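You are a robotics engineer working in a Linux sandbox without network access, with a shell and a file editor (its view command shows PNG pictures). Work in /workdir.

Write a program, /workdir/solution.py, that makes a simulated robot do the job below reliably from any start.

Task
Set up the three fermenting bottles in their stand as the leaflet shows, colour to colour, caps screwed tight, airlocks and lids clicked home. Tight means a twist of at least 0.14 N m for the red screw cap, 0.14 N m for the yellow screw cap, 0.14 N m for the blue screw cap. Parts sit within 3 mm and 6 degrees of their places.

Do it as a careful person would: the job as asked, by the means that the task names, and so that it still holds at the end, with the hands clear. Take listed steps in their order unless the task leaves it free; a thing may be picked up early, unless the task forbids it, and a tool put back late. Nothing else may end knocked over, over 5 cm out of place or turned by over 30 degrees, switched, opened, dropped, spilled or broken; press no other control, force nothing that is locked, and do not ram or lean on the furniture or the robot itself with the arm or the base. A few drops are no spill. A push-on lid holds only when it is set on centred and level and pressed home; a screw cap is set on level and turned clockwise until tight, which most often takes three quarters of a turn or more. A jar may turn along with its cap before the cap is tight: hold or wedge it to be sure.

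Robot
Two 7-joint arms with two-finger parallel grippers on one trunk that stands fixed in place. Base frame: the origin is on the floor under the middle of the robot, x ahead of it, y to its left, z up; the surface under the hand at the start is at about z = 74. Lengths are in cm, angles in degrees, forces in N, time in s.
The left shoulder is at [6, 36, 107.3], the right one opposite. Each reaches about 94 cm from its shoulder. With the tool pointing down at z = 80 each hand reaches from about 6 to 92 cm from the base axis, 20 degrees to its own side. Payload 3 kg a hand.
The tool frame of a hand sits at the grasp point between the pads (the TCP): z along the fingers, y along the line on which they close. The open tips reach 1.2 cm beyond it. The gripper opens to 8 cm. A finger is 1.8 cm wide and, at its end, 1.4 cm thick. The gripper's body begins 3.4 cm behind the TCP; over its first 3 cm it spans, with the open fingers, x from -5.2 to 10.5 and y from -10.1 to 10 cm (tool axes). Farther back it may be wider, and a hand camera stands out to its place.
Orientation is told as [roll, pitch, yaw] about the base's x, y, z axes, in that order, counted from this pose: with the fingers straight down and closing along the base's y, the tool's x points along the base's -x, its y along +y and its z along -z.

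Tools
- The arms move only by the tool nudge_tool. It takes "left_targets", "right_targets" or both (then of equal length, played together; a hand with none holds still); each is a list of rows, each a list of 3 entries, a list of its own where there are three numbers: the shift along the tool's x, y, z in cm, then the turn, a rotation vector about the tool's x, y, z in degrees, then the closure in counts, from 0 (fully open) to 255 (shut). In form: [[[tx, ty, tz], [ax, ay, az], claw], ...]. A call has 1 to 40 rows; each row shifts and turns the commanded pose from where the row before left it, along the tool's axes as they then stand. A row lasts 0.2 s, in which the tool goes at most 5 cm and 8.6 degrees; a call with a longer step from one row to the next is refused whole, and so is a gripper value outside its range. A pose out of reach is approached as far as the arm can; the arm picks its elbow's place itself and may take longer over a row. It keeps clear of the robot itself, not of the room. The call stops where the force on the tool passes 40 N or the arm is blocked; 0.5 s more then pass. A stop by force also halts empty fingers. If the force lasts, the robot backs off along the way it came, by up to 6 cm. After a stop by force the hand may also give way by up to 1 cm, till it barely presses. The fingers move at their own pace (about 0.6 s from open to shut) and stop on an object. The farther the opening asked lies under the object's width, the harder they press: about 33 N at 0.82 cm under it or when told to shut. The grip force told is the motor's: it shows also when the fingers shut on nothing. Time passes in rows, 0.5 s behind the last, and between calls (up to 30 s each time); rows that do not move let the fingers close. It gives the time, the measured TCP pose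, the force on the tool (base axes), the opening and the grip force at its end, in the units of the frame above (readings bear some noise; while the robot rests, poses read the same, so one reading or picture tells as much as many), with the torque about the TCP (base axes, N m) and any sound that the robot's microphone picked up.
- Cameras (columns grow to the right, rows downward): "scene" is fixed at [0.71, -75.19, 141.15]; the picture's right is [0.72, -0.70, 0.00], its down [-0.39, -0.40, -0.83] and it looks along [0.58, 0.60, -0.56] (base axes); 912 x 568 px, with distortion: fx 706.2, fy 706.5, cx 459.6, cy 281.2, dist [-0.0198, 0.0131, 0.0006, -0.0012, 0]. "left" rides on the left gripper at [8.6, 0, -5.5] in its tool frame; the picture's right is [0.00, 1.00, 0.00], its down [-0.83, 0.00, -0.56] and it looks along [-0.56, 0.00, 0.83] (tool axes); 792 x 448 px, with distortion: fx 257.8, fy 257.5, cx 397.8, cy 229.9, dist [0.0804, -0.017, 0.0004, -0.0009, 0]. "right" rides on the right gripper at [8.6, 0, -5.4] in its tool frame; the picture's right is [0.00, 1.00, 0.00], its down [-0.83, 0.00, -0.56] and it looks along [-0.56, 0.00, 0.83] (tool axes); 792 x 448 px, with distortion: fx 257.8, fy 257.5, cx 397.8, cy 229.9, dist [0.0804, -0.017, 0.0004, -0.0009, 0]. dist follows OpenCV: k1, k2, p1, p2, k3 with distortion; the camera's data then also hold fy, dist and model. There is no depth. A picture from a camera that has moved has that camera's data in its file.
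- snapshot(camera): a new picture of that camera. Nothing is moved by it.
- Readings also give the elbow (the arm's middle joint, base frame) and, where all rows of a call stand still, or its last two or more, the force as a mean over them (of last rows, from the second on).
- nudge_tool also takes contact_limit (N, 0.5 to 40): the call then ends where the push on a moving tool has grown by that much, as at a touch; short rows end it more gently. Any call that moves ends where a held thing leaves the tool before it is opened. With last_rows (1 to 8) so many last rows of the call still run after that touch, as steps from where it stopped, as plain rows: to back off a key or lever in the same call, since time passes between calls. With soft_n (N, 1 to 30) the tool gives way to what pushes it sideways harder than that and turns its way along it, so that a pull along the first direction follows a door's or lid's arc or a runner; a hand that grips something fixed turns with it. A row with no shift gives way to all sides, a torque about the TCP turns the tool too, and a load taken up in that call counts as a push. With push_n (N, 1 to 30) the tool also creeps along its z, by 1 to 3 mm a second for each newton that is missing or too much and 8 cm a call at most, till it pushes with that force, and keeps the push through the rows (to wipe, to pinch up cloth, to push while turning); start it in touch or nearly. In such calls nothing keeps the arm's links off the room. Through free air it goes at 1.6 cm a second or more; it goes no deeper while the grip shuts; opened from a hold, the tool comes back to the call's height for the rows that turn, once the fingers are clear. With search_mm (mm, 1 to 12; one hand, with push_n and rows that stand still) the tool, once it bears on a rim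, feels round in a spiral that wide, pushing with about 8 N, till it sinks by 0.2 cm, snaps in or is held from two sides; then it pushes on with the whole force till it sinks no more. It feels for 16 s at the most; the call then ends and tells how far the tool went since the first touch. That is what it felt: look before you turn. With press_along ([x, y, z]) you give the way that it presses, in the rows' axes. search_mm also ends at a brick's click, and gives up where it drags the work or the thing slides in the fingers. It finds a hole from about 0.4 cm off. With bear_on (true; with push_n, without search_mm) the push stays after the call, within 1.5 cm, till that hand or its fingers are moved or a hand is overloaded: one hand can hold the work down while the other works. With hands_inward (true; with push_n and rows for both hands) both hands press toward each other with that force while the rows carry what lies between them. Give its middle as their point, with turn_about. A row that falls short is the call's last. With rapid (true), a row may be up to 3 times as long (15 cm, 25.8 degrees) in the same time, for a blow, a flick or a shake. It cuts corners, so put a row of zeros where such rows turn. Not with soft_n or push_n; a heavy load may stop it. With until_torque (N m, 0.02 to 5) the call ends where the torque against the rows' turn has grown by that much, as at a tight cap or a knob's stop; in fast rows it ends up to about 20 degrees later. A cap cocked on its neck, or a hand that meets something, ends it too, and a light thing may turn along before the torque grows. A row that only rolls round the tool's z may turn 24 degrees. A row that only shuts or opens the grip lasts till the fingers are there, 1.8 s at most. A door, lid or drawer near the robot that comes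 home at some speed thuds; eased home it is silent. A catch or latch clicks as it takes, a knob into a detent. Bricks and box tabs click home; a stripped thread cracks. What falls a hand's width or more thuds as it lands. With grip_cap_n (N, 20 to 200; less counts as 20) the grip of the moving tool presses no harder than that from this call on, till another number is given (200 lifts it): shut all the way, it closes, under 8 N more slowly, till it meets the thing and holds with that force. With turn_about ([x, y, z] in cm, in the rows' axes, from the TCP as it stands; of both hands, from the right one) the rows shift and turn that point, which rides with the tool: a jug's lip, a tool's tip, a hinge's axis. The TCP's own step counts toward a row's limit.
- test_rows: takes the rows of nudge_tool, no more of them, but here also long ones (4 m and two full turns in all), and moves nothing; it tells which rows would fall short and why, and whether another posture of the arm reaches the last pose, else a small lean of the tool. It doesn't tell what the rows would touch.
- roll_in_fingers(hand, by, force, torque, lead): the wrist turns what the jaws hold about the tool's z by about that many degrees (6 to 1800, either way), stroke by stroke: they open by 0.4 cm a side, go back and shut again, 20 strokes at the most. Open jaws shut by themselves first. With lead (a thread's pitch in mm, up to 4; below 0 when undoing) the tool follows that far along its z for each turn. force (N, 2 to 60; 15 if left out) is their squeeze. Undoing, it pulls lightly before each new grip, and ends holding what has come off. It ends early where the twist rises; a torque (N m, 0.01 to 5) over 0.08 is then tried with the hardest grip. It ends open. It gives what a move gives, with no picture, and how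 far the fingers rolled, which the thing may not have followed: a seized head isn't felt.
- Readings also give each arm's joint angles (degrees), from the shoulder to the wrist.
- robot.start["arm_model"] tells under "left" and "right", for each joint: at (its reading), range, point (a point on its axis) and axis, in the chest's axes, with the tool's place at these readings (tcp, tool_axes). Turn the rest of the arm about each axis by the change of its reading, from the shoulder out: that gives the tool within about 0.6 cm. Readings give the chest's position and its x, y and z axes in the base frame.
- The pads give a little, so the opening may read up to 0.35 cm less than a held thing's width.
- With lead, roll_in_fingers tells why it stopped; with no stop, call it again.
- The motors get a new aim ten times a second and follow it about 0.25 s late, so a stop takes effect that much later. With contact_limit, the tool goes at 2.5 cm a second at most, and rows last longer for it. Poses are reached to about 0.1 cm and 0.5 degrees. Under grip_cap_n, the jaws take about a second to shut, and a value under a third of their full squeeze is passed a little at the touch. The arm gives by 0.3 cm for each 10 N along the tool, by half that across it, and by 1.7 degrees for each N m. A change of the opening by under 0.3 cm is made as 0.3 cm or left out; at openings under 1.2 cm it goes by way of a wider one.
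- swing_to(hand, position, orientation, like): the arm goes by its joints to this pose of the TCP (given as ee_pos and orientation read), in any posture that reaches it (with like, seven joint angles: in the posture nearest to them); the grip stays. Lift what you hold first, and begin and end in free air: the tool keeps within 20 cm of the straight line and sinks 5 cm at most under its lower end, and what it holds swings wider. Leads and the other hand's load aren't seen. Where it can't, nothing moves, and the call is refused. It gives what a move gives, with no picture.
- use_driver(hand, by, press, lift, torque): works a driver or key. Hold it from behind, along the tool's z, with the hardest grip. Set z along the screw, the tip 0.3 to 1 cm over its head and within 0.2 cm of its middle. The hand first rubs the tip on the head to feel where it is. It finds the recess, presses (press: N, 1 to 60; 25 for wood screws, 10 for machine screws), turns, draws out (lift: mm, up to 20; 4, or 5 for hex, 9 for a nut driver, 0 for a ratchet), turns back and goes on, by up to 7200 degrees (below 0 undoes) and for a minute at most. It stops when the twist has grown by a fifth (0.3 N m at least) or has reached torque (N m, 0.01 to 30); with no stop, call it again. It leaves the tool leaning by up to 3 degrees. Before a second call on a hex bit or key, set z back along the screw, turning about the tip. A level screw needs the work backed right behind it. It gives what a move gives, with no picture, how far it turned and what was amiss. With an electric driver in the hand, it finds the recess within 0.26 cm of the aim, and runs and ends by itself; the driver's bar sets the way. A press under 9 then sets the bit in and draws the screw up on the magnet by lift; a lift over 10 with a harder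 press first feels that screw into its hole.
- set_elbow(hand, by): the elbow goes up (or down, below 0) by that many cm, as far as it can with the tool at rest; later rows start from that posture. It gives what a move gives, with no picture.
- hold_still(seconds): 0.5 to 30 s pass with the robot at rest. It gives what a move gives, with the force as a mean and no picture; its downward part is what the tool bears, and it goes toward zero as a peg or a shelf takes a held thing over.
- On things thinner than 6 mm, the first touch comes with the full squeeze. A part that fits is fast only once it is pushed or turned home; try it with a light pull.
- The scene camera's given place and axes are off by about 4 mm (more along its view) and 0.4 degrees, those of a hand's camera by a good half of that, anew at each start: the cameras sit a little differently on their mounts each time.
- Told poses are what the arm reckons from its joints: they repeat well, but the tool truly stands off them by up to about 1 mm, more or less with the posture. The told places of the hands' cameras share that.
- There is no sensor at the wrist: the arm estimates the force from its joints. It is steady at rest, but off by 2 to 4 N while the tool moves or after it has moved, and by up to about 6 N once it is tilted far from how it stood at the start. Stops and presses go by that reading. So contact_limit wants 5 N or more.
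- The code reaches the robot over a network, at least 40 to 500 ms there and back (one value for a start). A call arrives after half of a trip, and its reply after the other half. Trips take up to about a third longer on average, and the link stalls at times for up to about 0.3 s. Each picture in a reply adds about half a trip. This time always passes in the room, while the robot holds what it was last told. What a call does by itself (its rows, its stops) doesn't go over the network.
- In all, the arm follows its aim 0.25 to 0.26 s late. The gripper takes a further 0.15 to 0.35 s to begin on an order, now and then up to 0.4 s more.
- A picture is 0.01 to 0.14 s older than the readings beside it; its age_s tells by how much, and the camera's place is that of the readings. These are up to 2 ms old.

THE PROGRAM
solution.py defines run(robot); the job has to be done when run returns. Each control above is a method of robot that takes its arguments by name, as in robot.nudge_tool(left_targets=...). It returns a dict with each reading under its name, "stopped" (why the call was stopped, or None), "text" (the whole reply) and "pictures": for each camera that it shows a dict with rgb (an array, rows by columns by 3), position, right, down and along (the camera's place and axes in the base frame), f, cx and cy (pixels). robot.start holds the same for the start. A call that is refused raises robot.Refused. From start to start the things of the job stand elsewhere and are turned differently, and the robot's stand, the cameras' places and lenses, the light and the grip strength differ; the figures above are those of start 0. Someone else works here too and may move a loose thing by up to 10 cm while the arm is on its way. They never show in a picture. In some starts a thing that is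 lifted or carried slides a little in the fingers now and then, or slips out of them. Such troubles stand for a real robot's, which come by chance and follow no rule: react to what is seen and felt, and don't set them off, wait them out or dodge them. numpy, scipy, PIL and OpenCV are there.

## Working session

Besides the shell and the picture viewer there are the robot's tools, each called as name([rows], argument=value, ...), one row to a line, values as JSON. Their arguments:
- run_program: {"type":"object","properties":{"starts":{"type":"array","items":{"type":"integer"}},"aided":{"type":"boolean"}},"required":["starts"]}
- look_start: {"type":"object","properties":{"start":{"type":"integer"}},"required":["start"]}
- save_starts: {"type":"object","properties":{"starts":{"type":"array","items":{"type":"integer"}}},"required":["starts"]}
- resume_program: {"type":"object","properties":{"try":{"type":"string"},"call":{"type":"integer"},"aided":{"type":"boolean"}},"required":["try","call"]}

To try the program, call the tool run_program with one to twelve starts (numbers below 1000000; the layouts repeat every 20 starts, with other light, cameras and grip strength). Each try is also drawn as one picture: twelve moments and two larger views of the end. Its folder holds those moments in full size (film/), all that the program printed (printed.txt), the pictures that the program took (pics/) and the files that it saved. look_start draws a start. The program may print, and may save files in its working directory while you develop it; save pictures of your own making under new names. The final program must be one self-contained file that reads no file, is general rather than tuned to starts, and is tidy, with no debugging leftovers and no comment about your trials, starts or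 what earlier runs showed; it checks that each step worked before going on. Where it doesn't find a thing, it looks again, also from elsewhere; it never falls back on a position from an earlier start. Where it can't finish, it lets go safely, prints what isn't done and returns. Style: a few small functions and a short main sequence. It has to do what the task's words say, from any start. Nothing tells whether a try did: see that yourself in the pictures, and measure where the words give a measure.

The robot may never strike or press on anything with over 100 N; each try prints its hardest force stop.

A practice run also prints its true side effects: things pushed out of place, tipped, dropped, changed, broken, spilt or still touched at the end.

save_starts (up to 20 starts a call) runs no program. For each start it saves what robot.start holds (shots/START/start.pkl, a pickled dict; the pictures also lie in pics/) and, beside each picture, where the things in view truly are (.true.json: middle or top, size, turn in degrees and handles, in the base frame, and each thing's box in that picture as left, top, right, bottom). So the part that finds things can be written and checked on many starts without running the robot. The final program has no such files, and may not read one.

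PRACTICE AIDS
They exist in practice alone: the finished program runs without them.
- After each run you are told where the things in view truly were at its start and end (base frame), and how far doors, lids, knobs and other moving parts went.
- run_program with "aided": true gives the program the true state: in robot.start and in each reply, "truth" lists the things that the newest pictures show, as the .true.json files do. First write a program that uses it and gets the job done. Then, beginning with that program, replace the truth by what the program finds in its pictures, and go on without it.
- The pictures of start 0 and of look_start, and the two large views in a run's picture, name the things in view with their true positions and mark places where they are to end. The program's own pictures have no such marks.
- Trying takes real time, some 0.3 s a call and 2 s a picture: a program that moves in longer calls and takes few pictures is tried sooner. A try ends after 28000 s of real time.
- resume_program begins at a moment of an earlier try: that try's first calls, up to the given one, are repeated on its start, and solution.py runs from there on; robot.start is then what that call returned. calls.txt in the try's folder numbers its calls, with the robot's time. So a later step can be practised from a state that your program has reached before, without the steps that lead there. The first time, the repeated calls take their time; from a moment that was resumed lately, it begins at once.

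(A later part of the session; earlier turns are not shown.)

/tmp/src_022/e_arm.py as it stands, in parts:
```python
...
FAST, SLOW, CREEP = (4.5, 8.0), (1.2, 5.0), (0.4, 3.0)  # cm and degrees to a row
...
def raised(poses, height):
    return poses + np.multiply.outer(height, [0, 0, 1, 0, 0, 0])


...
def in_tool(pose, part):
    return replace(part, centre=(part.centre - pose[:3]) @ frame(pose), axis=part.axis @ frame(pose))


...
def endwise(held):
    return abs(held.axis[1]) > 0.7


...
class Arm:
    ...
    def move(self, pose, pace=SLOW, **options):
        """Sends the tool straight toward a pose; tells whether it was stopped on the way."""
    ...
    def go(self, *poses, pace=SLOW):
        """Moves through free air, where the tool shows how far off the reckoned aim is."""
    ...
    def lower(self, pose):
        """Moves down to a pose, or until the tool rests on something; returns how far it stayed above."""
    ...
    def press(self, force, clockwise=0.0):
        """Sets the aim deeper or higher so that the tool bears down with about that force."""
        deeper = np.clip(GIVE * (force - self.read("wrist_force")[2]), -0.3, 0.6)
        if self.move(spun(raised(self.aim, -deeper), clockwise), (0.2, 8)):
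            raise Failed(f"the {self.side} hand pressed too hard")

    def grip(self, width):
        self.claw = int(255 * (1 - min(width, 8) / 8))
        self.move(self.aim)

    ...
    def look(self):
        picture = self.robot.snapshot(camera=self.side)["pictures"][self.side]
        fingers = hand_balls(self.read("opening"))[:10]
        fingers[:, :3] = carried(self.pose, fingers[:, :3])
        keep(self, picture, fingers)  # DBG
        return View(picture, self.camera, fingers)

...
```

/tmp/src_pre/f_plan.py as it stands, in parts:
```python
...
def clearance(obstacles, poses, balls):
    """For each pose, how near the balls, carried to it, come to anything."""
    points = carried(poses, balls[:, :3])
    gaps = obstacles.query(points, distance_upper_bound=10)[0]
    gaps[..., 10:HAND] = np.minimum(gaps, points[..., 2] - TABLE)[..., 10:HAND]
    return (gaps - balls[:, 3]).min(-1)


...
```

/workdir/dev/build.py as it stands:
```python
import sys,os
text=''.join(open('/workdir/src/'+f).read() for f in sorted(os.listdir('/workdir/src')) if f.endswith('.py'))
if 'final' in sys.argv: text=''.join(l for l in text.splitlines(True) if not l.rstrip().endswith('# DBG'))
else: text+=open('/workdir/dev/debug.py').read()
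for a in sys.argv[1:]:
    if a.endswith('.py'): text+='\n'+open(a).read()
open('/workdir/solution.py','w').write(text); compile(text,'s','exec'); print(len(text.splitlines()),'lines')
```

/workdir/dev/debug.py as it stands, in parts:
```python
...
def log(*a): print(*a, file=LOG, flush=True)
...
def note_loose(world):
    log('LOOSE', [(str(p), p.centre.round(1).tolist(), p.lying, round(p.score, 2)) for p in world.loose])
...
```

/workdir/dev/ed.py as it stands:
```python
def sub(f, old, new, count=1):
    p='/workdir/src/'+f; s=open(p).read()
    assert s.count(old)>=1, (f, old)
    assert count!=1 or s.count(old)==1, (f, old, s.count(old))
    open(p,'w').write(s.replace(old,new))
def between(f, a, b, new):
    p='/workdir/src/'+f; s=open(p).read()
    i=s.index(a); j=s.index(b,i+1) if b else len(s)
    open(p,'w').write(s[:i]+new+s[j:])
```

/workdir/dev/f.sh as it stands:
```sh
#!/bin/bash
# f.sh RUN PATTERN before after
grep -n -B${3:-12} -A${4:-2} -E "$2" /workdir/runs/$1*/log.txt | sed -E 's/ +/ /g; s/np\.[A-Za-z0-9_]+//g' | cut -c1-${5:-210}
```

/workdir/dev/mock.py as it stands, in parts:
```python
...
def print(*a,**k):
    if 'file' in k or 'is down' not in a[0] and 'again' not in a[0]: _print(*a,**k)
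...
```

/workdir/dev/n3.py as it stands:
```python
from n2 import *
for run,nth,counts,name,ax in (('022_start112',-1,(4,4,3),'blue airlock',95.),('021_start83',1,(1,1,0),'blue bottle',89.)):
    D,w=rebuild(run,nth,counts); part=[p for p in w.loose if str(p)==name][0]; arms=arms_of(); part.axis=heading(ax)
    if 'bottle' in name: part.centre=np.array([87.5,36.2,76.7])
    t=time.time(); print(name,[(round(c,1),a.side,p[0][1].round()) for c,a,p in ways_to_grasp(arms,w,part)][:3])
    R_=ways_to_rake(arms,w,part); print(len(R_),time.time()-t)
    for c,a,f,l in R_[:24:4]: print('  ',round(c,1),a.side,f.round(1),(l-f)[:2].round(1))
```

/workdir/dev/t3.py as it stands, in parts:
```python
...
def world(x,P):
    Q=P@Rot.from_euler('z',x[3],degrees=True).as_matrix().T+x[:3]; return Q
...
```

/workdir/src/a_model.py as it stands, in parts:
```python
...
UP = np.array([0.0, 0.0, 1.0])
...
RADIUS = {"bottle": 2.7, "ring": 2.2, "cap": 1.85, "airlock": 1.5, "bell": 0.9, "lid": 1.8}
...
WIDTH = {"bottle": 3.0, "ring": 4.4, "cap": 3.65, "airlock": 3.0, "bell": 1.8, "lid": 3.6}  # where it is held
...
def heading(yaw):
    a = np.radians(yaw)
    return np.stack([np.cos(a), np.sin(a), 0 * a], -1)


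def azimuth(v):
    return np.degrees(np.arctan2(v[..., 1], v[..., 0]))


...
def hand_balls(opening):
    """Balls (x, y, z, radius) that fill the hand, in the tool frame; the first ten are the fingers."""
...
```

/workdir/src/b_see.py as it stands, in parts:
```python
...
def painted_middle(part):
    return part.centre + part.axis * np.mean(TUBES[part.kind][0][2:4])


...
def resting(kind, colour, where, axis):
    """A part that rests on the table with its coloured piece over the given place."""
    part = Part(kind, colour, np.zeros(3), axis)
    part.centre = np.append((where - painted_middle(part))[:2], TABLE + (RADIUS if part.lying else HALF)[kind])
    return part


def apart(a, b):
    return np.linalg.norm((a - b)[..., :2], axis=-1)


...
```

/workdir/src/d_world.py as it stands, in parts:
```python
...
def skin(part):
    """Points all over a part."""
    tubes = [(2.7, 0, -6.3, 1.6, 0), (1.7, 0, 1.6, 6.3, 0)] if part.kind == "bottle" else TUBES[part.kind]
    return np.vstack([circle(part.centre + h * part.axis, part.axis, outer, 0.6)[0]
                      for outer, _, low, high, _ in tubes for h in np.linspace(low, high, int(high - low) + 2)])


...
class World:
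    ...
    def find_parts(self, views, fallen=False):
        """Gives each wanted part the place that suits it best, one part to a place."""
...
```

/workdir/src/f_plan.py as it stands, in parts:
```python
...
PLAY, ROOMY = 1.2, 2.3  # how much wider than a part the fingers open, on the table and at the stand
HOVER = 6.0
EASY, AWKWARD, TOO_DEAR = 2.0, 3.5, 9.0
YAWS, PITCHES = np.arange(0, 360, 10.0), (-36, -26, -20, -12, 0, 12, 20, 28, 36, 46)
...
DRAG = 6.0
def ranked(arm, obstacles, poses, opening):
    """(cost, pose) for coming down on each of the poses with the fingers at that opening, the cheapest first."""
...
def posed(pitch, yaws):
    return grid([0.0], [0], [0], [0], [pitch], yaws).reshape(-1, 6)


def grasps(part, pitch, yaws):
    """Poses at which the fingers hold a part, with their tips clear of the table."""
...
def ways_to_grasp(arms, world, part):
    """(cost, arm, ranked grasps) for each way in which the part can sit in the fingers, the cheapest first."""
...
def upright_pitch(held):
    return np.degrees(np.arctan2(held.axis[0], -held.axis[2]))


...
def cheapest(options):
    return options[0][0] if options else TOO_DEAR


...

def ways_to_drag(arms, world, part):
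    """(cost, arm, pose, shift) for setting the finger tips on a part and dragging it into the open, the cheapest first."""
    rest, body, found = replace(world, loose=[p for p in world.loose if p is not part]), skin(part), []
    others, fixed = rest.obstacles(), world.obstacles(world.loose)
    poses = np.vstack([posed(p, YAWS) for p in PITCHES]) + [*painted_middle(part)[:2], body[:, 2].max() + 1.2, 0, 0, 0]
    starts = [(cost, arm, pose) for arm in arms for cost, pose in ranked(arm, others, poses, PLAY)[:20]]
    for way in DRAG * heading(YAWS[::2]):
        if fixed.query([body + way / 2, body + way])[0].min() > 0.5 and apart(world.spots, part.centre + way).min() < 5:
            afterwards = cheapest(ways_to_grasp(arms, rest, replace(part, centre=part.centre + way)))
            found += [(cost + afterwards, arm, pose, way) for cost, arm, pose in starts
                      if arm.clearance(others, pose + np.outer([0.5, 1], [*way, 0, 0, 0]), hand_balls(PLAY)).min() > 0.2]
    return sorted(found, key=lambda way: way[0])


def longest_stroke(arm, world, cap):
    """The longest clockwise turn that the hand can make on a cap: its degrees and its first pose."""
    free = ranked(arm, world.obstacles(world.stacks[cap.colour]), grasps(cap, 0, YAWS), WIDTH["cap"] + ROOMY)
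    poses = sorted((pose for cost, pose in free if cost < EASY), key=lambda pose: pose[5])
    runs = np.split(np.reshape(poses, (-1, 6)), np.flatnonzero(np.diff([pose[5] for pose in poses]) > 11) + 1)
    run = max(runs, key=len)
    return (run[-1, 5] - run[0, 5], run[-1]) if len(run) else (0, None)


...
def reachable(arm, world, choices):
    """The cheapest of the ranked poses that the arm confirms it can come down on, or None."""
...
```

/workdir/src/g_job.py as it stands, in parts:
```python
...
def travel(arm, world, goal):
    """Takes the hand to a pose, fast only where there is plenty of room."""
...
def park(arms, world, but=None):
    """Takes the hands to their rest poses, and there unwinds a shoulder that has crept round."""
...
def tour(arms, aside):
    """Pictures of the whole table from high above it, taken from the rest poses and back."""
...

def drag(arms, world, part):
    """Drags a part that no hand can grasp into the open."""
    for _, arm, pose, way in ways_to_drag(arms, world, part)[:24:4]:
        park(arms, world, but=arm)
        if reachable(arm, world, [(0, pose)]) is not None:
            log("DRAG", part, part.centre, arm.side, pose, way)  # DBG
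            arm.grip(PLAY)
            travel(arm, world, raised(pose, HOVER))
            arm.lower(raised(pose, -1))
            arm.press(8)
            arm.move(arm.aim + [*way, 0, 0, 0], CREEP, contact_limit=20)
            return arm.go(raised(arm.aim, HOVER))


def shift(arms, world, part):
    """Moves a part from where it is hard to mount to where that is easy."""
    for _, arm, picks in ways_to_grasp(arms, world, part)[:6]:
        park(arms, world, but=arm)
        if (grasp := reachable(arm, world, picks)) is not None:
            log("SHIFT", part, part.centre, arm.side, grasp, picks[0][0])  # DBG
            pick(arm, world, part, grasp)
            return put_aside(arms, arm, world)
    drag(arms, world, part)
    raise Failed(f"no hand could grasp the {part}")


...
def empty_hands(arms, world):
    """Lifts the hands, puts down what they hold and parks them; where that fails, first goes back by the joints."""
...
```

```bash
cd /workdir && dev/f.sh 023_start112 "DRAG|FETCH|SHIFT|FIT|MOUTH" 0 9 200 | grep -v picture | head -70
```

```text
26:DRAG blue airlock [66.47 -8.86 75.5 ] right [ 66.37 -8.31 78.21 0. 20. -10. ] [ 1.04 -5.91 0. ]
27- #26 1866.5 r [ 32.04 -64.07 109.94 -0.1 0.1 0. ] miss [ 0.06 -0.06 -0.07] F [1.4 2.5 0.7] w 1.22 J [-25 -33 -20 144 -12 67 -37] 
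28- #29 1879.5 r [ 66.46 -8.37 98.77 0.1 20.4 -10.1 ] miss [ 0.08 -0.06 -0.23] F [ 0.5 1.2 -1.1] w 1.22 J [10 38 16 76 2 85 34] 
29- #30 1882.8 r [ 66.37 -8.32 84.33 0. 20. -10.1 ] miss [-0.01 -0.01 0.12] F [0.5 0.7 0.6] w 1.22 J [11 47 14 82 0 69 32] 
30- #31 1886.9 r [ 66.36 -8.42 78.41 -0.1 20. -10.2 ] miss [-0.02 -0.11 1.2 ] F [1.3 1.6 0.7] w 1.22 c J [12 53 13 80 0 65 32] stopped in row 17 (right hand): the force on the tool changed by as much 
31- #32 1888.1 r [ 66.38 -8.42 78.4 -0.1 20. -10.2 ] miss [ 0. -0.11 1.19] F [ 1.5 2.3 -0.3] w 1.22 c J [12 53 13 80 0 65 32] stopped in row 3 (right hand): the force on the tool changed by as much as
32- #33 1889.2 r [ 66.39 -8.39 78.38 -0.1 19.9 -10.2 ] miss [ 0.01 -0.08 0.31] F [0.4 1.4 5.5] w 1.26 J [12 53 13 80 0 65 32] 
33- #34 1893.0 r [ 67.37 -14.36 78.1 0. 20. -10.2 ] miss [-0.05 -0.14 0.03] F [ 1.7 3.5 -0.2] w 1.22 c J [ 8 51 12 84 0 64 27] 
34- #35 1894.9 r [ 67.41 -14.38 84.07 0. 20. -10.2 ] miss [-0.01 -0.16 0. ] F [ 1. 3.3 -0.6] w 1.22 J [ 7 45 12 85 0 69 28] 
35-FAILED no hand could grasp the blue airlock
--
71:DRAG blue airlock [67.41 -8.74 75.5 ] right [67.31 -8.19 78.21 0. 20. 10. ] [-1.04 -5.91 0. ]
72- #71 1962.4 r [ 31.97 -64.01 110.05 0.1 0. 0. ] miss [-0.02 -0.01 -0.02] F [1.8 2.2 0.1] w 1.19 J [ 2 -42 -42 143 -28 73 -23] 
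73- #74 1975.5 r [67.32 -8.15 98.94 -0.1 20.3 10.1 ] miss [ 0.01 0.04 -0.06] F [ 1.7 3. -1. ] w 1.19 J [ 31 42 -13 67 12 92 8] 
74- #75 1978.8 r [67.29 -8.17 84.12 -0.1 20.3 10.1 ] miss [-0.02 0.02 -0.09] F [ 0.7 2.2 -1.1] w 1.19 J [ 31 51 -11 74 13 77 7] 
75- #76 1982.9 r [67.29 -8.14 78.44 -0.1 20.3 10.1 ] miss [-0.02 0.05 1.23] F [1.1 2.7 0.8] w 1.19 c J [ 31 57 -12 72 15 73 6] stopped in row 17 (right hand): the force on the tool changed by as much 
76- #77 1984.2 r [67.31 -8.18 78.43 -0.1 20. 10.1 ] miss [-0. 0.01 1.22] F [0.7 0.9 0.3] w 1.19 c J [ 31 56 -11 72 14 72 6] stopped in row 3 (right hand): the force on the tool changed by as much as w
77- #78 1985.3 r [67.29 -8.18 78.4 -0.2 19.9 10.1 ] miss [-0.02 0.01 0.28] F [1. 1.4 4.6] w 1.19 J [ 31 56 -11 73 14 72 6] 
78- #79 1989.2 r [ 66.24 -14.03 78.11 -0.1 20.1 10.1 ] miss [-0.03 0.07 -0.01] F [ 1.5 3. -0.8] w 1.19 c J [ 29 51 -12 84 14 67 1] 
79- #80 1991.1 r [ 66.29 -14.05 84.16 -0.1 20. 10.1 ] miss [0.02 0.05 0.04] F [ 1.2 1.4 -2.4] w 1.19 J [ 29 45 -13 85 12 72 2] 
80-FAILED no hand could grasp the blue airlock
--
115:SHIFT blue airlock [67.7 -9.63 75.5 ] right [67.7 -9.63 75.56 0. 12. 10. ] 5.177324952413799
116- #115 2050.2 r [ 31.97 -64.06 110. 0. -0.2 -0.2 ] miss [-0.04 0.03 0. ] F [ 1.3 2.3 -0.7] w 7.31 J [ 2 -42 -42 143 -28 73 -22] 
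117- #118 2063.1 r [67.45 -9.49 98.73 0.1 12.1 10. ] miss [-0.25 0.14 -0.27] F [ 0.3 1. -0.6] w 7.31 J [ 33 34 -14 81 10 78 7] 
118- #119 2066.8 r [67.58 -9.64 81.6 0.1 12.1 10.1 ] miss [-0.12 -0.01 0.04] F [1.6 1.7 0.4] w 7.31 J [ 32 47 -12 86 14 61 5] 
120:FIT blue airlock moved [ 0.15 -0.05 0. ] score 1.71 axis [-0.17 0.98 0. ] [-0.08 1. -0. ] ?
121- #121 2068.3 r [67.81 -9.66 80.58 0. 12.1 5. ] miss [-0.04 0.02 0.02] F [0.3 1.1 0.8] w 7.31 J [ 32 48 -13 85 15 60 9] 
122- #122 2071.6 r [67.78 -9.62 75.55 0.1 12. 5.1 ] miss [-0.07 0.06 -0.01] F [0.7 4. 1.4] w 7.31 c J [ 31 54 -11 83 16 56 8] {'the right forearm leant on something, up to 4 N': ''} 
123- #123 2073.5 r [67.74 -9.67 75.56 0.1 12. 5.1 ] miss [-0.11 0.01 -0. ] F [0.9 3.3 0.8] w 6.02 J [ 31 54 -11 83 16 56 8] {'the right forearm leant on something, up to 5 N': ''} 
124-PICKED blue airlock ? 
125- #124 2075.4 r [67.69 -9.69 81.46 0. 12.1 5.1 ] miss [-0.16 -0.01 -0.1 ] F [ 2.1 2.1 -2.1] w 6.02 J [ 32 47 -12 86 14 60 9] ?
126- #127 2092.6 r [ 67.74 -9.67 104.05 0. 12. 5.1 ] miss [-0.06 0.02 0.05] F [ 1.7 2.3 -2.4] w 6.02 J [ 33 32 -15 76 11 84 12] ?
127- #128 2095.0 r [ 51.96 19.94 103.96 -0.1 0. 59.8 ] miss [ 0.02 0.04 -0.04] F [ 0.1 1.7 -1.2] w 6.02 J [50 34 0 74 0 72 -9] ?
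128- #129 2099.7 r [51.85 19.88 80.03 0. 0. 60.2 ] miss [-0.09 -0.02 -0.01] F [0.3 2. 0.5] w 6.02 J [ 51 51 0 82 0 47 -10] ?
129- #130 2102.9 r [51.86 19.89 75.75 0. 0.1 60.2 ] miss [-0.08 -0.01 0.51] F [0.5 2.3 1.3] w 6.02 c J [ 51 56 0 80 0 44 -10] stopped in row 12 (right hand): the force on the tool changed by as much a
--
133:FETCH blue airlock [52. 20. 75.5] right [ 51.4 20.35 75.64 0. 20. 149.69] 1.77
134- #136 2109.9 r [51.84 19.89 81.73 0. 0.1 60.2 ] miss [-0.07 0. -0.01] F [ 1.2 2.8 -1.3] w 4.22 J [50 49 0 83 0 48 -9] 
135- #138 2113.8 r [49.99 19.97 98.98 0. 0.1 60.2 ] miss [-0.01 0.08 -0.02] F [ 1.7 1.3 -1.7] w 4.22 J [51 33 2 83 -1 64 -8] 
136- #139 2116.9 r [ 50. 20.48 99.05 0.1 20. 149.9 ] miss [-0. 0.13 0.05] F [1.9 1.6 0. ] w 4.22 J [ 51 34 8 83 -27 65 -81] 
137- #140 2120.6 r [ 51.38 20.39 81.61 0.1 19.9 149.7 ] miss [-0.02 0.04 -0.03] F [1.7 1.3 0.4] w 4.22 J [ 51 50 5 83 -32 50 -75] 
139:FIT blue airlock moved [-0.16 0.05 0. ] score 1.85 axis [-0.86 0.5 0. ] [-0.87 0.49 -0. ] ?
140- #142 2121.9 r [ 51.24 20.4 80.58 0. 19.9 150.7 ] miss [ 0.01 0.01 -0.06] F [0.1 3. 0.1] w 4.22 J [ 51 50 5 83 -32 49 -75] 
141- #143 2125.2 r [ 51.26 20.38 75.59 0. 19.9 150.7 ] miss [ 0.03 -0.01 -0.05] F [0.4 2. 1. ] w 4.22 c J [ 51 56 4 80 -33 46 -73] 
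142- #144 2127.1 r [ 51.26 20.38 75.61 0. 19.9 150.6 ] miss [ 0.03 -0.01 -0.03] F [0.4 2. 1.1] w 2.86 J [ 51 56 4 80 -33 46 -73] 
143-PICKED blue airlock ? 
144- #145 2129.0 r [ 51.26 20.35 81.6 0. 19.9 150.6 ] miss [ 0.03 -0.04 -0.04] F [ 1. 2.3 -1.3] w 2.86 J [ 50 49 6 84 -32 50 -75] ?
145- #148 2132.2 r [ 51.27 20.44 104.05 0.1 19.9 150.6 ] miss [0.03 0.06 0.05] F [ 2. 1.6 -1.2] w 2.86 J [ 48 33 10 78 -27 71 -84] ?
146- #149 2135.7 r [ 44.79 -3.5 104.05 0.1 -70. 89.8 ] miss [-0.04 0.13 0.05] F [0.2 2.5 1.2] w 2.86 J [ 16 -8 8 146 95 60 -134] ?
147- #150 2138.2 r [ 44.81 -3.63 94.3 0. -69.9 89.9 ] miss [-0.02 0. 0.03] F [0.4 1.2 1.4] w 2.86 J [ 16 6 8 144 101 60 -149] ?
148-HOVER blue airlock ? seat ?
```

```bash
cd /workdir/dev && export OMP_NUM_THREADS=1 && python resume.py 021_start83 1 1,1,0 bottle && cd .. && python dev/build.py dev/x6.py
```

```text
1511 lines
```

resume_program(try="021_start83", call=163, aided=true)

```text
start 83: the program ran to its end; ended at 838 s after 292 calls; force stops 0; side effects: none; picture: runs/024_start83/film.png
truly, at the start (base frame, cm): bottle stand middle [61.3, -13.8, 75.5], turned -7.0 degrees; red brew bottle middle [77.4, 21.9, 80.3], turned 89.0 degrees; red neck ring middle [50.6, 37.3, 74.5], turned 46.0 degrees; airlock bell middle [69.1, -53.7, 75.5], turned -53.0 degrees; yellow brew bottle middle [67.2, 8.4, 80.3], turned 153.0 degrees; yellow neck ring middle [63.6, -3.0, 74.5], turned -119.0 degrees; airlock bell middle [66.5, -36.1, 75.5], turned 32.0 degrees; blue brew bottle middle [86.4, 29.0, 80.3], turned 136.0 degrees; blue neck ring middle [56.0, -0.1, 74.5], turned -138.0 degrees; airlock bell middle [64.4, -24.5, 75.5], turned -112.0 degrees; red screw cap middle [62.2,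 29.7, 75.1], turned 173.0 degrees; red airlock middle [82.0, -51.7, 75.5], turned 137.0 degrees; red vented lid middle [47.6, -41.7, 75.0], turned -126.0 degrees; yellow screw cap middle [48.7, 29.7, 75.1], turned 49.0 degrees; yellow airlock middle [57.8, -40.3, 75.5], turned 162.0 degrees; yellow vented lid middle [60.1, -49.6, 75.0], turned 174.0 degrees
truly, at the end (base frame, cm): bottle stand middle [61.3, -13.8, 75.5], turned -7.0 degrees; red brew bottle middle [53.3, -12.8, 81.3], turned 118.0 degrees; red neck ring middle [50.6, 37.3, 74.5], turned 46.0 degrees; airlock bell middle [69.1, -53.7, 75.5], turned -53.0 degrees; yellow brew bottle middle [61.3, -13.9, 81.3], turned 134.0 degrees; yellow neck ring middle [63.6, -3.0, 74.5], turned -119.0 degrees; airlock bell middle [66.5, -36.1, 75.5], turned 32.0 degrees; blue brew bottle middle [83.7, 39.2, 76.6], turned -4.0 degrees; blue neck ring middle [56.0, -0.1, 74.5], turned -138.0 degrees; airlock bell middle [64.4, -24.5, 75.5], turned -112.0 degrees; red screw cap middle [62.2, 29.7, 75.1], turned 173.0 degrees; red airlock middle [82.0, -51.7, 75.5], turned 137.0 degrees; red vented lid middle [47.6, -41.7, 75.0], turned -126.0 degrees; yellow screw cap middle [48.7, 29.7, 75.1], turned 49.0 degrees; yellow airlock middle [57.8, -40.3, 75.5], turned 162.0 degrees; yellow vented lid middle [60.1, -49.6, 75.0], turned 174.0 degrees
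no hand could grasp the blue bottle; looking again
no hand could grasp the blue bottle; looking again
no hand could grasp the blue bottle; looking again
no hand could grasp the blue bottle; looking again
no hand could grasp the blue bottle; looking again
the blue bottle is not where it was; looking again
not done: the blue bottle from its bottle on
```

```bash
cd /workdir && dev/f.sh 024_start83 "DRAG|FETCH|SHIFT|FIT|MOUTH" 0 7 170 | grep -v picture | head -70
```

```text
26:DRAG blue bottle [87.93 35.98 76.7 ] left [ 87.62 34.18 80.6 0. -20. -20. ] [-5.64 2.05 0. ]
27- #26 291.2 l [ 31.99 64. 110.09 0. 0. -0.1 ] miss [-0.02 0.01 0.09] F [-0.2 -1. 0.9] w 1.18 J [-44 -31 -3 145 -2 66 -46] 
28- #28 294.9 l [ 70.02 34.28 109.03 0. -19.8 -19.9 ] miss [0.02 0.1 0.03] F [ 0.5 -0.9 0.4] w 1.18 J [-20 7 21 114 6 42 -23] 
29- #29 301.0 l [ 87.69 34.22 86.6 -0.1 -19.8 -19.9 ] miss [0.07 0.04 0. ] F [-0.1 -0.7 1.1] w 1.18 J [-10 56 15 70 -8 37 -18] 
30- #30 305.1 l [ 87.8 34.15 80.78 0. -19.9 -20. ] miss [ 0.18 -0.03 1.18] F [ 0.4 -1.5 1.1] w 1.18 c J [ -9 63 14 67 -8 33 -18] stopped in row 17 (left hand): the force 
31- #31 306.2 l [ 87.81 34.18 80.78 0. -19.9 -19.9 ] miss [0.19 0. 1.18] F [ 0. -1.6 0.7] w 1.18 c J [ -9 63 14 67 -8 33 -18] stopped in row 3 (left hand): the force on t
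32- #32 307.2 l [ 87.8 34.16 80.78 0.1 -20.1 -20. ] miss [ 0.18 -0.02 0.29] F [ 1. -1.1 4.7] w 1.18 J [ -9 62 14 67 -8 32 -18] 
33- #33 310.8 l [ 82.05 36.22 80.46 0. -19.9 -20. ] miss [ 0.07 -0.01 -0.03] F [ 1.2 -0.6 -0.6] w 1.18 c J [-14 52 15 88 -8 23 -19] 
--
69:DRAG blue bottle [86.93 35.93 76.7 ] left [ 86.61 34.13 80.6 0. -12. -20. ] [-5.64 2.05 0. ]
70- #68 377.4 l [ 31.98 63.97 110.08 0.2 0.2 -0.1 ] miss [-0.03 0.01 0.07] F [-0.3 -0.2 0. ] w 1.22 J [-61 -32 12 144 7 67 -53] 
71- #71 387.1 l [ 69.96 34.23 99.04 0.2 -12. -19.8 ] miss [-0.04 0.11 0.04] F [0.3 0.4 0.5] w 1.22 J [-37 20 40 114 -14 40 -10] 
72- #72 391.3 l [ 86.7 34.1 86.63 0.2 -12. -19.9 ] miss [ 0.09 -0.02 0.03] F [ 0.1 -0.5 0.4] w 1.22 J [-16 60 27 64 -24 50 -10] 
73- #73 395.4 l [ 86.82 34.03 80.71 0.2 -12. -19.8 ] miss [ 0.21 -0.09 1.11] F [ 1. -0.4 0.6] w 1.22 c J [-14 66 25 61 -24 46 -10] stopped in row 18 (left hand): the forc
74- #74 396.5 l [ 86.79 34.08 80.75 0.2 -12. -19.8 ] miss [ 0.18 -0.04 1.15] F [ 1.1 -0.8 0.6] w 1.22 c J [-14 66 24 61 -24 46 -10] stopped in row 3 (left hand): the forc
75- #75 397.5 l [ 86.81 34.08 80.71 0.2 -12.1 -19.8 ] miss [ 0.2 -0.04 0.26] F [ 0. -0.5 4.7] w 1.22 J [-14 66 24 61 -24 46 -10] 
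76- #76 401.1 l [ 81.12 36.18 80.33 0.2 -12. -19.8 ] miss [ 0.15 0. -0.12] F [ 1.2 -0.5 0.2] w 1.22 c J [-20 55 24 84 -25 35 -8] 
--
113:DRAG blue bottle [87.16 36.38 76.7 ] left [ 86.84 34.58 80.6 0. -12. -20. ] [-5.64 2.05 0. ]
114- #112 470.2 l [ 31.95 64. 109.99 0.1 0.1 0.1 ] miss [-0.05 0. 0.01] F [ 1.2 -0.7 0.6] w 1.25 J [ -5 -39 -36 144 -23 71 -27] 
115- #115 479.8 l [ 69.82 34.43 99.05 -0.4 -11.8 -19.7 ] miss [-0.18 -0.15 0.05] F [-0.3 0.6 0.4] w 1.25 J [ 24 17 -24 114 17 41 -30] 
116- #116 484.0 l [ 86.75 34.35 86.57 -0.5 -11.8 -19.7 ] miss [-0.09 -0.23 -0.03] F [-1.7 0.1 0.9] w 1.25 J [ 11 58 -16 63 23 50 -30] 
117- #117 488.1 l [ 86.85 34.54 80.7 -0.2 -12. -20.1 ] miss [ 0.01 -0.04 1.1 ] F [ 0.9 -1.3 1.5] w 1.25 c J [ 10 64 -15 61 24 46 -31] stopped in row 17 (left hand): the f
118- #118 489.2 l [ 86.85 34.56 80.71 0.2 -12.1 -20.3 ] miss [ 0.01 -0.02 1.11] F [ 0.9 -0.7 0. ] w 1.29 c J [ 10 64 -15 61 23 46 -31] stopped in row 3 (left hand): the f
119- #119 490.2 l [ 86.86 34.54 80.71 0.2 -12.2 -20.3 ] miss [ 0.02 -0.04 0.32] F [ 0.1 -1.9 4.1] w 1.25 J [ 10 64 -15 61 23 46 -31] 
120- #120 493.8 l [ 81.25 36.69 80.29 0.2 -12.2 -20.2 ] miss [ 0.04 0.06 -0.1 ] F [ 0.9 -0.7 0.6] w 1.25 c J [ 10 53 -14 84 25 35 -37] 
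--
158:DRAG blue bottle [86.57 36.96 76.7 ] left [ 86.25 35.16 80.6 0. -12. -20. ] [-5.64 2.05 0. ]
159- #157 567.0 l [ 32. 63.98 110.03 -0.1 0. 0. ] miss [-0.01 0. 0.01] F [ 1.1 -1.2 0.2] w 1.18 J [ -5 -39 -37 144 -23 71 -27] 
160- #160 576.5 l [ 69.98 35.12 98.94 0.1 -11.8 -20. ] miss [-0.02 -0.04 -0.06] F [-0.6 0.9 1. ] w 1.18 J [ 24 17 -25 113 17 41 -31] 
161- #161 580.7 l [ 86.3 35.19 86.51 0.1 -11.8 -20. ] miss [ 0.05 0.03 -0.09] F [0.8 0.3 0.6] w 1.18 J [ 11 57 -17 66 24 49 -31] 
162- #162 584.8 l [ 86.39 35.12 80.71 0.1 -11.8 -20. ] miss [ 0.14 -0.04 1.11] F [ 0.1 -0.1 1.1] w 1.18 c J [ 10 63 -15 63 24 45 -32] stopped in row 18 (left hand): the f
163- #163 586.0 l [ 86.35 35.16 80.71 0.1 -12.1 -20.1 ] miss [0.1 0. 1.11] F [ 0.7 0.7 -0.4] w 1.18 c J [ 10 63 -15 64 24 45 -32] stopped in row 3 (left hand): the force 
164- #164 586.9 l [ 86.29 35.16 80.71 0.2 -12.2 -20.1 ] miss [0.04 0. 0.34] F [0.5 0.2 3.8] w 1.18 J [ 10 63 -15 64 24 44 -32] 
165- #165 590.5 l [ 80.69 37.24 80.36 0.1 -12.1 -20. ] miss [ 0.08 0.03 -0.01] F [ 0.6 -0.1 -0.5] w 1.18 c J [ 10 52 -14 85 26 35 -38] 
--
203:DRAG blue bottle [84.81 37.35 76.7 ] left [ 84.49 35.55 80.6 0. -12. -30. ] [-4.6 3.86 0. ]
204- #202 662.0 l [ 32. 63.97 109.99 -0.1 0. -0.1 ] miss [-0.03 0.01 0. ] F [-0.1 -1.2 -0.3] w 1.22 J [ -5 -39 -36 144 -23 71 -27] 
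205- #205 671.5 l [ 69.98 35.65 98.86 -0.3 -11.6 -29.7 ] miss [-0.02 0.1 -0.14] F [-0.6 -0.9 1.1] w 1.22 J [ 24 18 -27 112 21 43 -44] 
206- #206 675.3 l [ 84.5 35.5 86.57 -0.2 -12.2 -29.8 ] miss [ 0.01 -0.05 -0.03] F [ 0.6 -0.7 1.7] w 1.22 J [ 12 53 -18 72 28 48 -45] 
207- #207 679.4 l [ 84.49 35.53 80.74 -0.2 -12.2 -29.8 ] miss [-0. -0.02 1.14] F [ 1.1 -0.8 0.1] w 1.22 c J [ 12 60 -18 70 31 44 -47] stopped in row 18 (left hand): the f
208- #208 680.5 l [ 84.52 35.54 80.71 -0.2 -12.2 -29.8 ] miss [ 0.03 -0.01 1.11] F [ 0.9 -0.9 0.6] w 1.22 c J [ 12 60 -18 70 30 44 -47] stopped in row 3 (left hand): the 
209- #209 681.5 l [ 84.52 35.51 80.7 -0.1 -12.4 -29.9 ] miss [ 0.03 -0.04 0.29] F [ 2. -0.3 4.3] w 1.25 J [ 12 60 -18 70 30 44 -47] 
210- #210 685.4 l [ 79.9 39.47 80.49 -0.2 -12.3 -29.8 ] miss [0.01 0.07 0.08] F [ 1.4 -0.2 0.2] w 1.22 c J [ 10 51 -17 86 32 38 -54] 
--
248:SHIFT blue bottle [84.01 38.13 76.7 ] left [ 84.88 43.06 76.7 0. 46. -100. ] 8.492299052754408
249- #247 752.9 l [ 32.01 63.96 109.98 0. -0.2 0.1 ] miss [ 0. -0.01 0. ] F [ 0.7 -1.4 1.5] w 4.18 J [ -5 -39 -36 144 -23 71 -27] 
250- #249 758.9 l [ 39.91 43.04 103.95 -0.8 46.1 -101. ] miss [-0.09 -0.01 -0.05] F [-0.6 -0.2 0.1] w 4.18 J [ 20 -35 -11 161 -58 69 -60] 
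251- #251 768.4 l [ 84.69 43.25 82.56 -0.8 46. -100.8 ] miss [-0.19 0.2 -0.14] F [-1. 0.2 1. ] w 4.18 J [ 9 64 -11 60 -43 59 -72] 
253:FIT blue bottle moved [-0.95 0.62 0. ] score 0.77 axis [0.17 0.98 0. ] [-0.3 0.95 0. ] true-est [ 0.64 0.44 -0.1 ] tilt 90 yaw -4.0
254-FAILED the blue bottle is not where it was
255- #253 769.5 l [ 84.53 43.39 82.47 -0.7 46. -100.8 ] miss [-0.16 0.14 -0.09] F [0.5 0.2 0.8] w 4.18 J [ 10 64 -11 61 -43 59 -71] 
256- #254 770.7 l [ 84.52 43.38 82.47 -0.7 46. -100.8 ] miss [-0.17 0.13 -0.09] F [0.5 0.4 0.6] w 5.4 J [ 10 64 -11 61 -43 59 -71] 
257- #255 772.6 l [ 84.52 43.41 88.41 -0.7 46. -100.9 ] miss [-0.17 0.16 -0.15] F [-1. 0.1 -0.2] w 5.4 J [ 10 58 -11 64 -43 61 -74] 
258- #256 773.4 r [ 32.02 -64.01 110.02 -0.1 -0.2 0.2 ] miss [-0.02 -0.01 0. ] F [ 0.1 1.2 -1.1] w 8.02 J [-16 -35 -27 144 -16 68 -33] 
259- #257 774.1 r [ 32.02 -64.01 110.02 -0.1 -0.2 0.2 ] miss [-0.02 -0.01 0. ] F [ 0.1 1.2 -1.2] w 8.02 J [-16 -35 -27 144 -16 68 -33] 
260- #259 781.6 l [ 49.97 43.24 99.18 -0.6 46.1 -100.8 ] miss [-0.03 -0.17 0.18] F [-0.1 -0.2 0.7] w 5.4 J [ 18 -10 -14 147 -61 58 -54] 
```

```bash
cd /workdir/dev && export OMP_NUM_THREADS=1 && python - <<'E'
from ed import *
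between('f_plan.py','def ways_to_drag','def longest_stroke','''def ways_to_drag(arms, world, part):
    """(cost, arm, pose, shift) for dragging a part into the open with the finger tips behind it, or else on top of it."""
    rest, body, found = replace(world, loose=[p for p in world.loose if p is not part]), skin(part), []
    obstacles, others, fixed = world.obstacles(), rest.obstacles(), world.obstacles(world.loose)
    poses, middle = np.vstack([posed(p, YAWS) for p in PITCHES]), painted_middle(part)
    for way in heading(YAWS[::2]):
        moved = replace(part, centre=part.centre + DRAG * way)
        if fixed.query([body + s * way for s in (3, DRAG)])[0].min() < 0.5 or apart(world.spots, moved.centre).min() > 5:
            continue
        afterwards = cheapest(ways_to_grasp(arms, rest, moved))
        behind = middle + way * (min((body - middle) @ way) - 1.6) + 2.5 * UP
        for extra, place in ((0, behind), (AWKWARD, np.append(middle[:2], body[:, 2].max() + 1.9))):
            poses[:, :3], shift = place, np.append(way * (DRAG + 1), [0, 0, 0])
            found += [(cost + extra + afterwards, arm, pose, shift) for arm in arms for cost, pose in ranked(arm, obstacles, poses, 0)[:9]
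                      if arm.clearance(others, pose + np.outer([0.5, 1], shift), hand_balls(0)).min() > 0.2]
    return sorted(found, key=lambda way: way[0])


''')
between('g_job.py','def drag','def shift','''def drag(arms, world, part):
    """Drags a part that no hand can grasp into the open."""
    for _, arm, pose, way in ways_to_drag(arms, world, part)[:24:4]:
        park(arms, world, but=arm)
        if reachable(arm, world, [(0, pose)]) is not None:
            log("DRAG", part, part.centre, arm.side, pose, way)  # DBG
            arm.grip(0)
            travel(arm, world, raised(pose, HOVER))
            arm.lower(raised(pose, -1))
            arm.press(8)
            arm.move(arm.aim + way, CREEP, contact_limit=20)
            return arm.go(raised(arm.aim, HOVER))


''')
E
sed -i 's/ways_to_rake/ways_to_drag/; s/(l-f)\[:2\]/l[:2]/' n3.py && python n3.py
```

```text
blue airlock []
24 2.455153465270996
   7.8 right [ 66.5  -8.3  78.9   0.   20.  -10. ] [ 1.2 -6.9]
   8.3 right [66.5 -8.3 78.9  0.  20.  10. ] [ 1.2 -6.9]
   8.9 left [  66.5   -8.3   78.9    0.    36.  -120. ] [-1.2 -6.9]
   10.0 right [ 66.5  -8.3  78.9   0.   12.  -10. ] [-1.2 -6.9]
   11.0 right [  66.5   -8.3   78.9    0.    36.  -120. ] [-1.2 -6.9]
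   11.8 left [66.5 -8.3 78.9  0.  20.  10. ] [ 1.2 -6.9]
blue bottle []
129 2.544808864593506
   6.6 left [ 87.5  34.4  81.3   0.  -20.  -30. ] [-6.6  2.4]
   6.7 left [ 87.5  34.4  81.3   0.  -20.   30. ] [-6.6  2.4]
   6.8 left [ 87.5  34.4  81.3   0.  -12.  -30. ] [-6.6  2.4]
   7.7 left [  87.5   34.4   81.3    0.    46.  -140. ] [-5.4  4.5]
   7.7 left [ 87.5  34.4  81.3   0.  -12.    0. ] [-5.4  4.5]
   8.3 left [ 87.5  34.4  81.3   0.  -26.  -40. ] [-7.  0.]
```

```bash
cd /workdir/dev && export OMP_NUM_THREADS=1 && python - <<'E'
from ed import *
sub('f_plan.py','''        behind = middle + way * (min((body - middle) @ way) - 1.6) + 2.5 * UP
        for extra, place in ((0, behind), (AWKWARD, np.append(middle[:2], body[:, 2].max() + 1.9))):
''','''        behind = middle + way * (min((body - middle) @ way) - 1.6) + 2.5 * UP
        on_top = np.append((middle - 0.4 * RADIUS[part.kind] * way)[:2], body[:, 2].max() + 1.9)
        for extra, place in ((0, behind), (AWKWARD, on_top)):
''')
sub('g_job.py','arm.lower(raised(pose, -1))','arm.lower(raised(pose, -1.3))')
E
python n3.py; cd .. && python dev/build.py dev/x6.py
```

```text
blue airlock []
23 2.4607274532318115
   7.8 right [66.3 -7.8 78.9  0.  20.   0. ] [ 1.2 -6.9]
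   9.3 left [  66.6   -7.8   78.9    0.    46.  -120. ] [-1.2 -6.9]
   9.7 right [ 66.6  -7.8  78.9   0.   12.  -10. ] [-1.2 -6.9]
   11.3 right [ 66.3  -7.8  78.9   0.   12.  -10. ] [ 1.2 -6.9]
   12.1 left [66.3 -7.8 78.9  0.  20.  10. ] [ 1.2 -6.9]
   12.7 left [  66.6   -7.8   78.9    0.    36.  -120. ] [-1.2 -6.9]
blue bottle []
127 2.3940341472625732
   6.3 left [ 88.5  34.   81.3   0.  -20.  -30. ] [-6.6  2.4]
   6.5 left [ 88.5  34.   81.3   0.  -26.  -30. ] [-6.6  2.4]
   6.6 left [ 88.5  34.   81.3   0.  -12.  -10. ] [-6.6  2.4]
   7.5 left [ 88.3  33.7  81.3   0.  -20.  -30. ] [-5.4  4.5]
   7.6 left [ 88.3  33.7  81.3   0.  -20.  -10. ] [-5.4  4.5]
   8.1 left [ 88.5  34.4  81.3   0.  -20.  -20. ] [-7.  0.]
1516 lines
```

resume_program(try="021_start83", call=163, aided=true)

```text
start 83: the program ran to its end; ended at 711 s after 229 calls; force stops 0; side effects: none; picture: runs/025_start83/film.png
truly, at the start (base frame, cm): bottle stand middle [61.3, -13.8, 75.5], turned -7.0 degrees; red brew bottle middle [77.4, 21.9, 80.3], turned 89.0 degrees; red neck ring middle [50.6, 37.3, 74.5], turned 46.0 degrees; airlock bell middle [69.1, -53.7, 75.5], turned -53.0 degrees; yellow brew bottle middle [67.2, 8.4, 80.3], turned 153.0 degrees; yellow neck ring middle [63.6, -3.0, 74.5], turned -119.0 degrees; airlock bell middle [66.5, -36.1, 75.5], turned 32.0 degrees; blue brew bottle middle [86.4, 29.0, 80.3], turned 136.0 degrees; blue neck ring middle [56.0, -0.1, 74.5], turned -138.0 degrees; airlock bell middle [64.4, -24.5, 75.5], turned -112.0 degrees; red screw cap middle [62.2, 29.7, 75.1], turned 173.0 degrees; red airlock middle [82.0, -51.7, 75.5], turned 137.0 degrees; red vented lid middle [47.6, -41.7, 75.0], turned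 -126.0 degrees; yellow screw cap middle [48.7, 29.7, 75.1], turned 49.0 degrees; yellow airlock middle [57.8, -40.3, 75.5], turned 162.0 degrees; yellow vented lid middle [60.1, -49.6, 75.0], turned 174.0 degrees
truly, at the end (base frame, cm): bottle stand middle [61.3, -13.8, 75.5], turned -7.0 degrees; red brew bottle middle [53.3, -12.8, 81.3], turned 118.0 degrees; red neck ring middle [50.6, 37.3, 74.5], turned 46.0 degrees; airlock bell middle [69.1, -53.7, 75.5], turned -53.0 degrees; yellow brew bottle middle [61.3, -13.9, 81.3], turned 134.0 degrees; yellow neck ring middle [63.6, -3.0, 74.5], turned -119.0 degrees; airlock bell middle [66.5, -36.1, 75.5], turned 32.0 degrees; blue brew bottle middle [69.2, -14.7, 81.3], turned -22.0 degrees; blue neck ring middle [56.0, -0.1, 74.5], turned -138.0 degrees; airlock bell middle [64.4, -24.5, 75.5], turned -112.0 degrees; red screw cap middle [62.2, 29.7, 75.1], turned 173.0 degrees; red airlock middle [82.0, -51.7, 75.5], turned 137.0 degrees; red vented lid middle [47.6, -41.7, 75.0], turned -126.0 degrees; yellow screw cap middle [48.7, 29.7, 75.1], turned 49.0 degrees; yellow airlock middle [57.8, -40.3, 75.5], turned 162.0 degrees; yellow vented lid middle [60.1, -49.6, 75.0], turned 174.0 degrees
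no hand could grasp the blue bottle; looking again
no hand could grasp the blue bottle; looking again
no hand could grasp the blue bottle; looking again
the seat of the blue bottle is not where it was; looking again
```

```bash
cd /workdir && grep -n -E "DRAG|FETCH|SHIFT|FIT|MOUTH|FAILED|HELD|SEAT|SITS|PICKED|^IN|AFTER" runs/025_start83/log.txt | sed -E 's/ +/ /g' | cut -c1-220;  dev/f.sh 025_start83 "seat of the blue" 14 3 200
```

```text
26:DRAG blue bottle [87.9 36. 76.7] left [ 88.6 33.83 81.3 0. -20. -20. ] [-6.58 2.39 0. 0. 0. 0. ]
35:FAILED no hand could grasp the blue bottle
69:DRAG blue bottle [90.74 36.2 76.7 ] left [ 90.96 33.47 81.3 0. -26. -10. ] [-3.5 6.06 0. 0. 0. 0. ]
78:FAILED no hand could grasp the blue bottle
113:DRAG blue bottle [86.54 42.8 76.7 ] left [ 91.42 42.66 79.2 0. -36. -20. ] [-6.58 -2.39 0. 0. 0. 0. ]
121:FAILED no hand could grasp the blue bottle
156:FETCH blue bottle [80.45 41.45 76.7 ] left [ 79.58 46.37 76.7 0. 28. 100. ] 2.1
161:FIT blue bottle moved [ 0.25 -0.25 -0. ] score 1.28 axis [-0.17 0.98 0. ] [-0.01 1. 0. ] true-est [ 0.1 -0.1 0. ] tilt 90 yaw 178.0
165:PICKED blue bottle true-est [-0.09 -0.2 -0. ] tilt 90 yaw -180.0 
174:HELD 0.63 [-0.36 -0.04 -0.04] -0.1 true-est [ 0.02 0.07 -0.55] tilt 1 yaw -22.0
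175:SEAT 0.93 [0.06 0.16 0.09]
182:HELD 0.68 [0.37 0. 0.24] -0.9 true-est [ 0.12 0.21 -0.04] tilt 0 yaw -22.0
183:SEAT 0.89 [-0. 0.14 0.07]
187:IN blue bottle true-est [ 0.02 0.13 -0.13] tilt 1 yaw -22.0 seat true-est [0.04 0.24 0. ] tilt 1 yaw -22.0
190:AFTER seat true-est [0.04 0.14 0. ] tilt 0 yaw -22.0
192:SEAT 0.0 [0. 0. 0.]
193:FAILED the seat of the blue bottle is not where it was
232:SEAT 0.95 [-0.01 0.02 0.03]
233:SITS blue bottle 0.77 0.85 [0.02 0.04 0.02] true-est [ 0.05 0.12 -0.03] tilt 0 yaw -22.0
179- #175 615.0 l [ 69.35 -14.49 90.01 0.1 -62.1 -100.2 ] miss [ 0.07 0.01 -0.1 ] F [ 0.9 -1. -1.3] w 2.93 J [ 12 59 28 71 52 48 -111] true-est [ 0.12 0.07 -0.49] tilt 0 yaw -22.0
180-HOVER blue bottle true-est [ 0.12 0.07 -0.49] tilt 0 yaw -22.0 seat true-est [0.24 0.24 3.5 ] tilt 0 yaw -22.0
181- picture 42
182-HELD 0.68 [0.37 0. 0.24] -0.9 true-est [ 0.12 0.21 -0.04] tilt 0 yaw -22.0
183-SEAT 0.89 [-0. 0.14 0.07]
184- #177 616.3 l [ 69.29 -14.47 89.18 -0.1 -63.2 -100.1 ] miss [ 0.05 -0.06 0.04] F [ 0.8 -1.1 -0.3] w 2.93 J [ 12 60 29 70 52 48 -112] true-est [ 0.1 0.18 -0.12] tilt 1 yaw -22.0
185- #178 618.7 l [ 69.26 -14.4 86.59 0. -63.2 -100.1 ] miss [0.02 0.01 0.45] F [ 1.9 -2.2 1.3] w 2.93 c J [ 12 63 29 69 52 48 -114] stopped in row 8 (left hand): the force on the tool changed by as m
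186- #179 619.9 l [ 69.28 -14.43 86.59 -0.3 -63.1 -99.8 ] miss [ 0.04 -0.02 0.45] F [ 1.4 -1.2 1.9] w 2.93 c J [ 12 63 29 69 52 48 -113] stopped in row 2 (left hand): the force on the tool changed by 
187-IN blue bottle true-est [ 0.02 0.13 -0.13] tilt 1 yaw -22.0 seat true-est [0.04 0.24 0. ] tilt 1 yaw -22.0
188- #180 620.9 l [ 69.28 -14.42 86.59 -0.2 -63.1 -99.9 ] miss [ 0.04 -0.01 0. ] F [ 1.8 -1.3 1. ] w 5.32 J [ 12 63 29 69 52 48 -113] 
189- #181 622.6 l [ 69.28 -14.4 92.56 -0.2 -63. -99.9 ] miss [ 0.04 0.01 -0.03] F [ 1.3 -1.2 0.9] w 5.32 J [ 11 57 29 72 52 49 -110] 
190-AFTER seat true-est [0.04 0.14 0. ] tilt 0 yaw -22.0
191- picture 43
192-SEAT 0.0 [0. 0. 0.]
193:FAILED the seat of the blue bottle is not where it was
194- #183 623.8 l [ 69.27 -14.42 92.56 -0.2 -63.1 -99.9 ] miss [ 0.02 -0.02 -0.02] F [ 1.3 -1.3 1.1] w 6.54 J [ 11 57 29 72 52 49 -110] 
195- #184 625.5 l [ 69.29 -14.43 98.5 -0.2 -63. -99.9 ] miss [ 0.04 -0.03 -0.08] F [ 0.8 -1.4 0. ] w 6.54 J [ 10 51 30 73 51 51 -105] 
196- #185 626.3 r [ 32.02 -64.03 109.97 -0.1 0. -0.1 ] miss [ 0.02 -0.02 -0.02] F [ 1.7 -0.2 -0.1] w 8.02 J [-41 -31 -5 145 -3 66 -44] 
```

```bash
cd /workdir/dev && cat > x5.py <<'E'
# practice only: first lays down and inverts some parts, then does the job
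_survey, _on_table, _wtg = survey, on_table, ways_to_grasp
def believed(view, part):
    seen = _on_table(view, part)
    return seen if seen.axis @ part.axis > 0 else resting(part.kind, part.colour, painted_middle(seen), -seen.axis)
def around(arms, world, part, state):
    for arm in arms:
        if apart(arm.aim, part.centre) < 8:
            obstacles = world.obstacles([part]); arm.grip(WIDTH[part.kind] + PLAY); a = azimuth(part.axis)
            for pitch, yaw in ((0, 0), (46, 180), (-26, 180), (20, 90), (46, 0)):
                r = ranked(arm, obstacles, grasps(part, pitch, [a + yaw]), 5)
                if r and r[0][0] < 4:
                    try: travel(arm, world, raised(r[0][1], HOVER))
                    except Failed: continue
                    STATE['tag'] = (state, dict(vars(part))); arm.look()
def survey(arms):
    global on_table, ways_to_grasp
    world = _survey(arms); on_table = believed
    for kind in ('cap', 'lid', 'bell'):
        parts = sorted((p for p in world.loose if p.kind == kind), key=lambda p: cheapest(_wtg(arms, world, replace(p, axis=-UP))) if 0 else apart(p.centre, np.array([55., 0, 0])))[:2]
        for n, part in enumerate(parts):
            try:
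                part.axis = -UP; shift(arms, world, part); part = world.loose[-1]
                around(arms, world, replace(part, axis=-part.axis), 'lying')
                if n == 0:
                    ways_to_grasp = lambda a, w, p: [x for x in _wtg(a, w, p) if not endwise(h := in_tool(x[2][0][1], p)) and abs(upright_pitch(h)) < 50]
                    shift(arms, world, part); ways_to_grasp = _wtg
                    around(arms, world, replace(world.loose[-1], axis=-UP), 'inverted')
            except Failed as trouble:
                print('(setting up)', trouble); ways_to_grasp = _wtg; empty_hands(arms, world)
    on_table = _on_table; empty_hands(arms, world)
    world.loose = [p for p in world.loose if p.axis[2] > 0.9 or p.kind == 'airlock']
    world.find_parts(tour(arms, 0), True); note_loose(world); log('BEGIN'); print('(set up)')
    return world
E
cd .. && python dev/build.py dev/x5.py
```

```text
1530 lines
```

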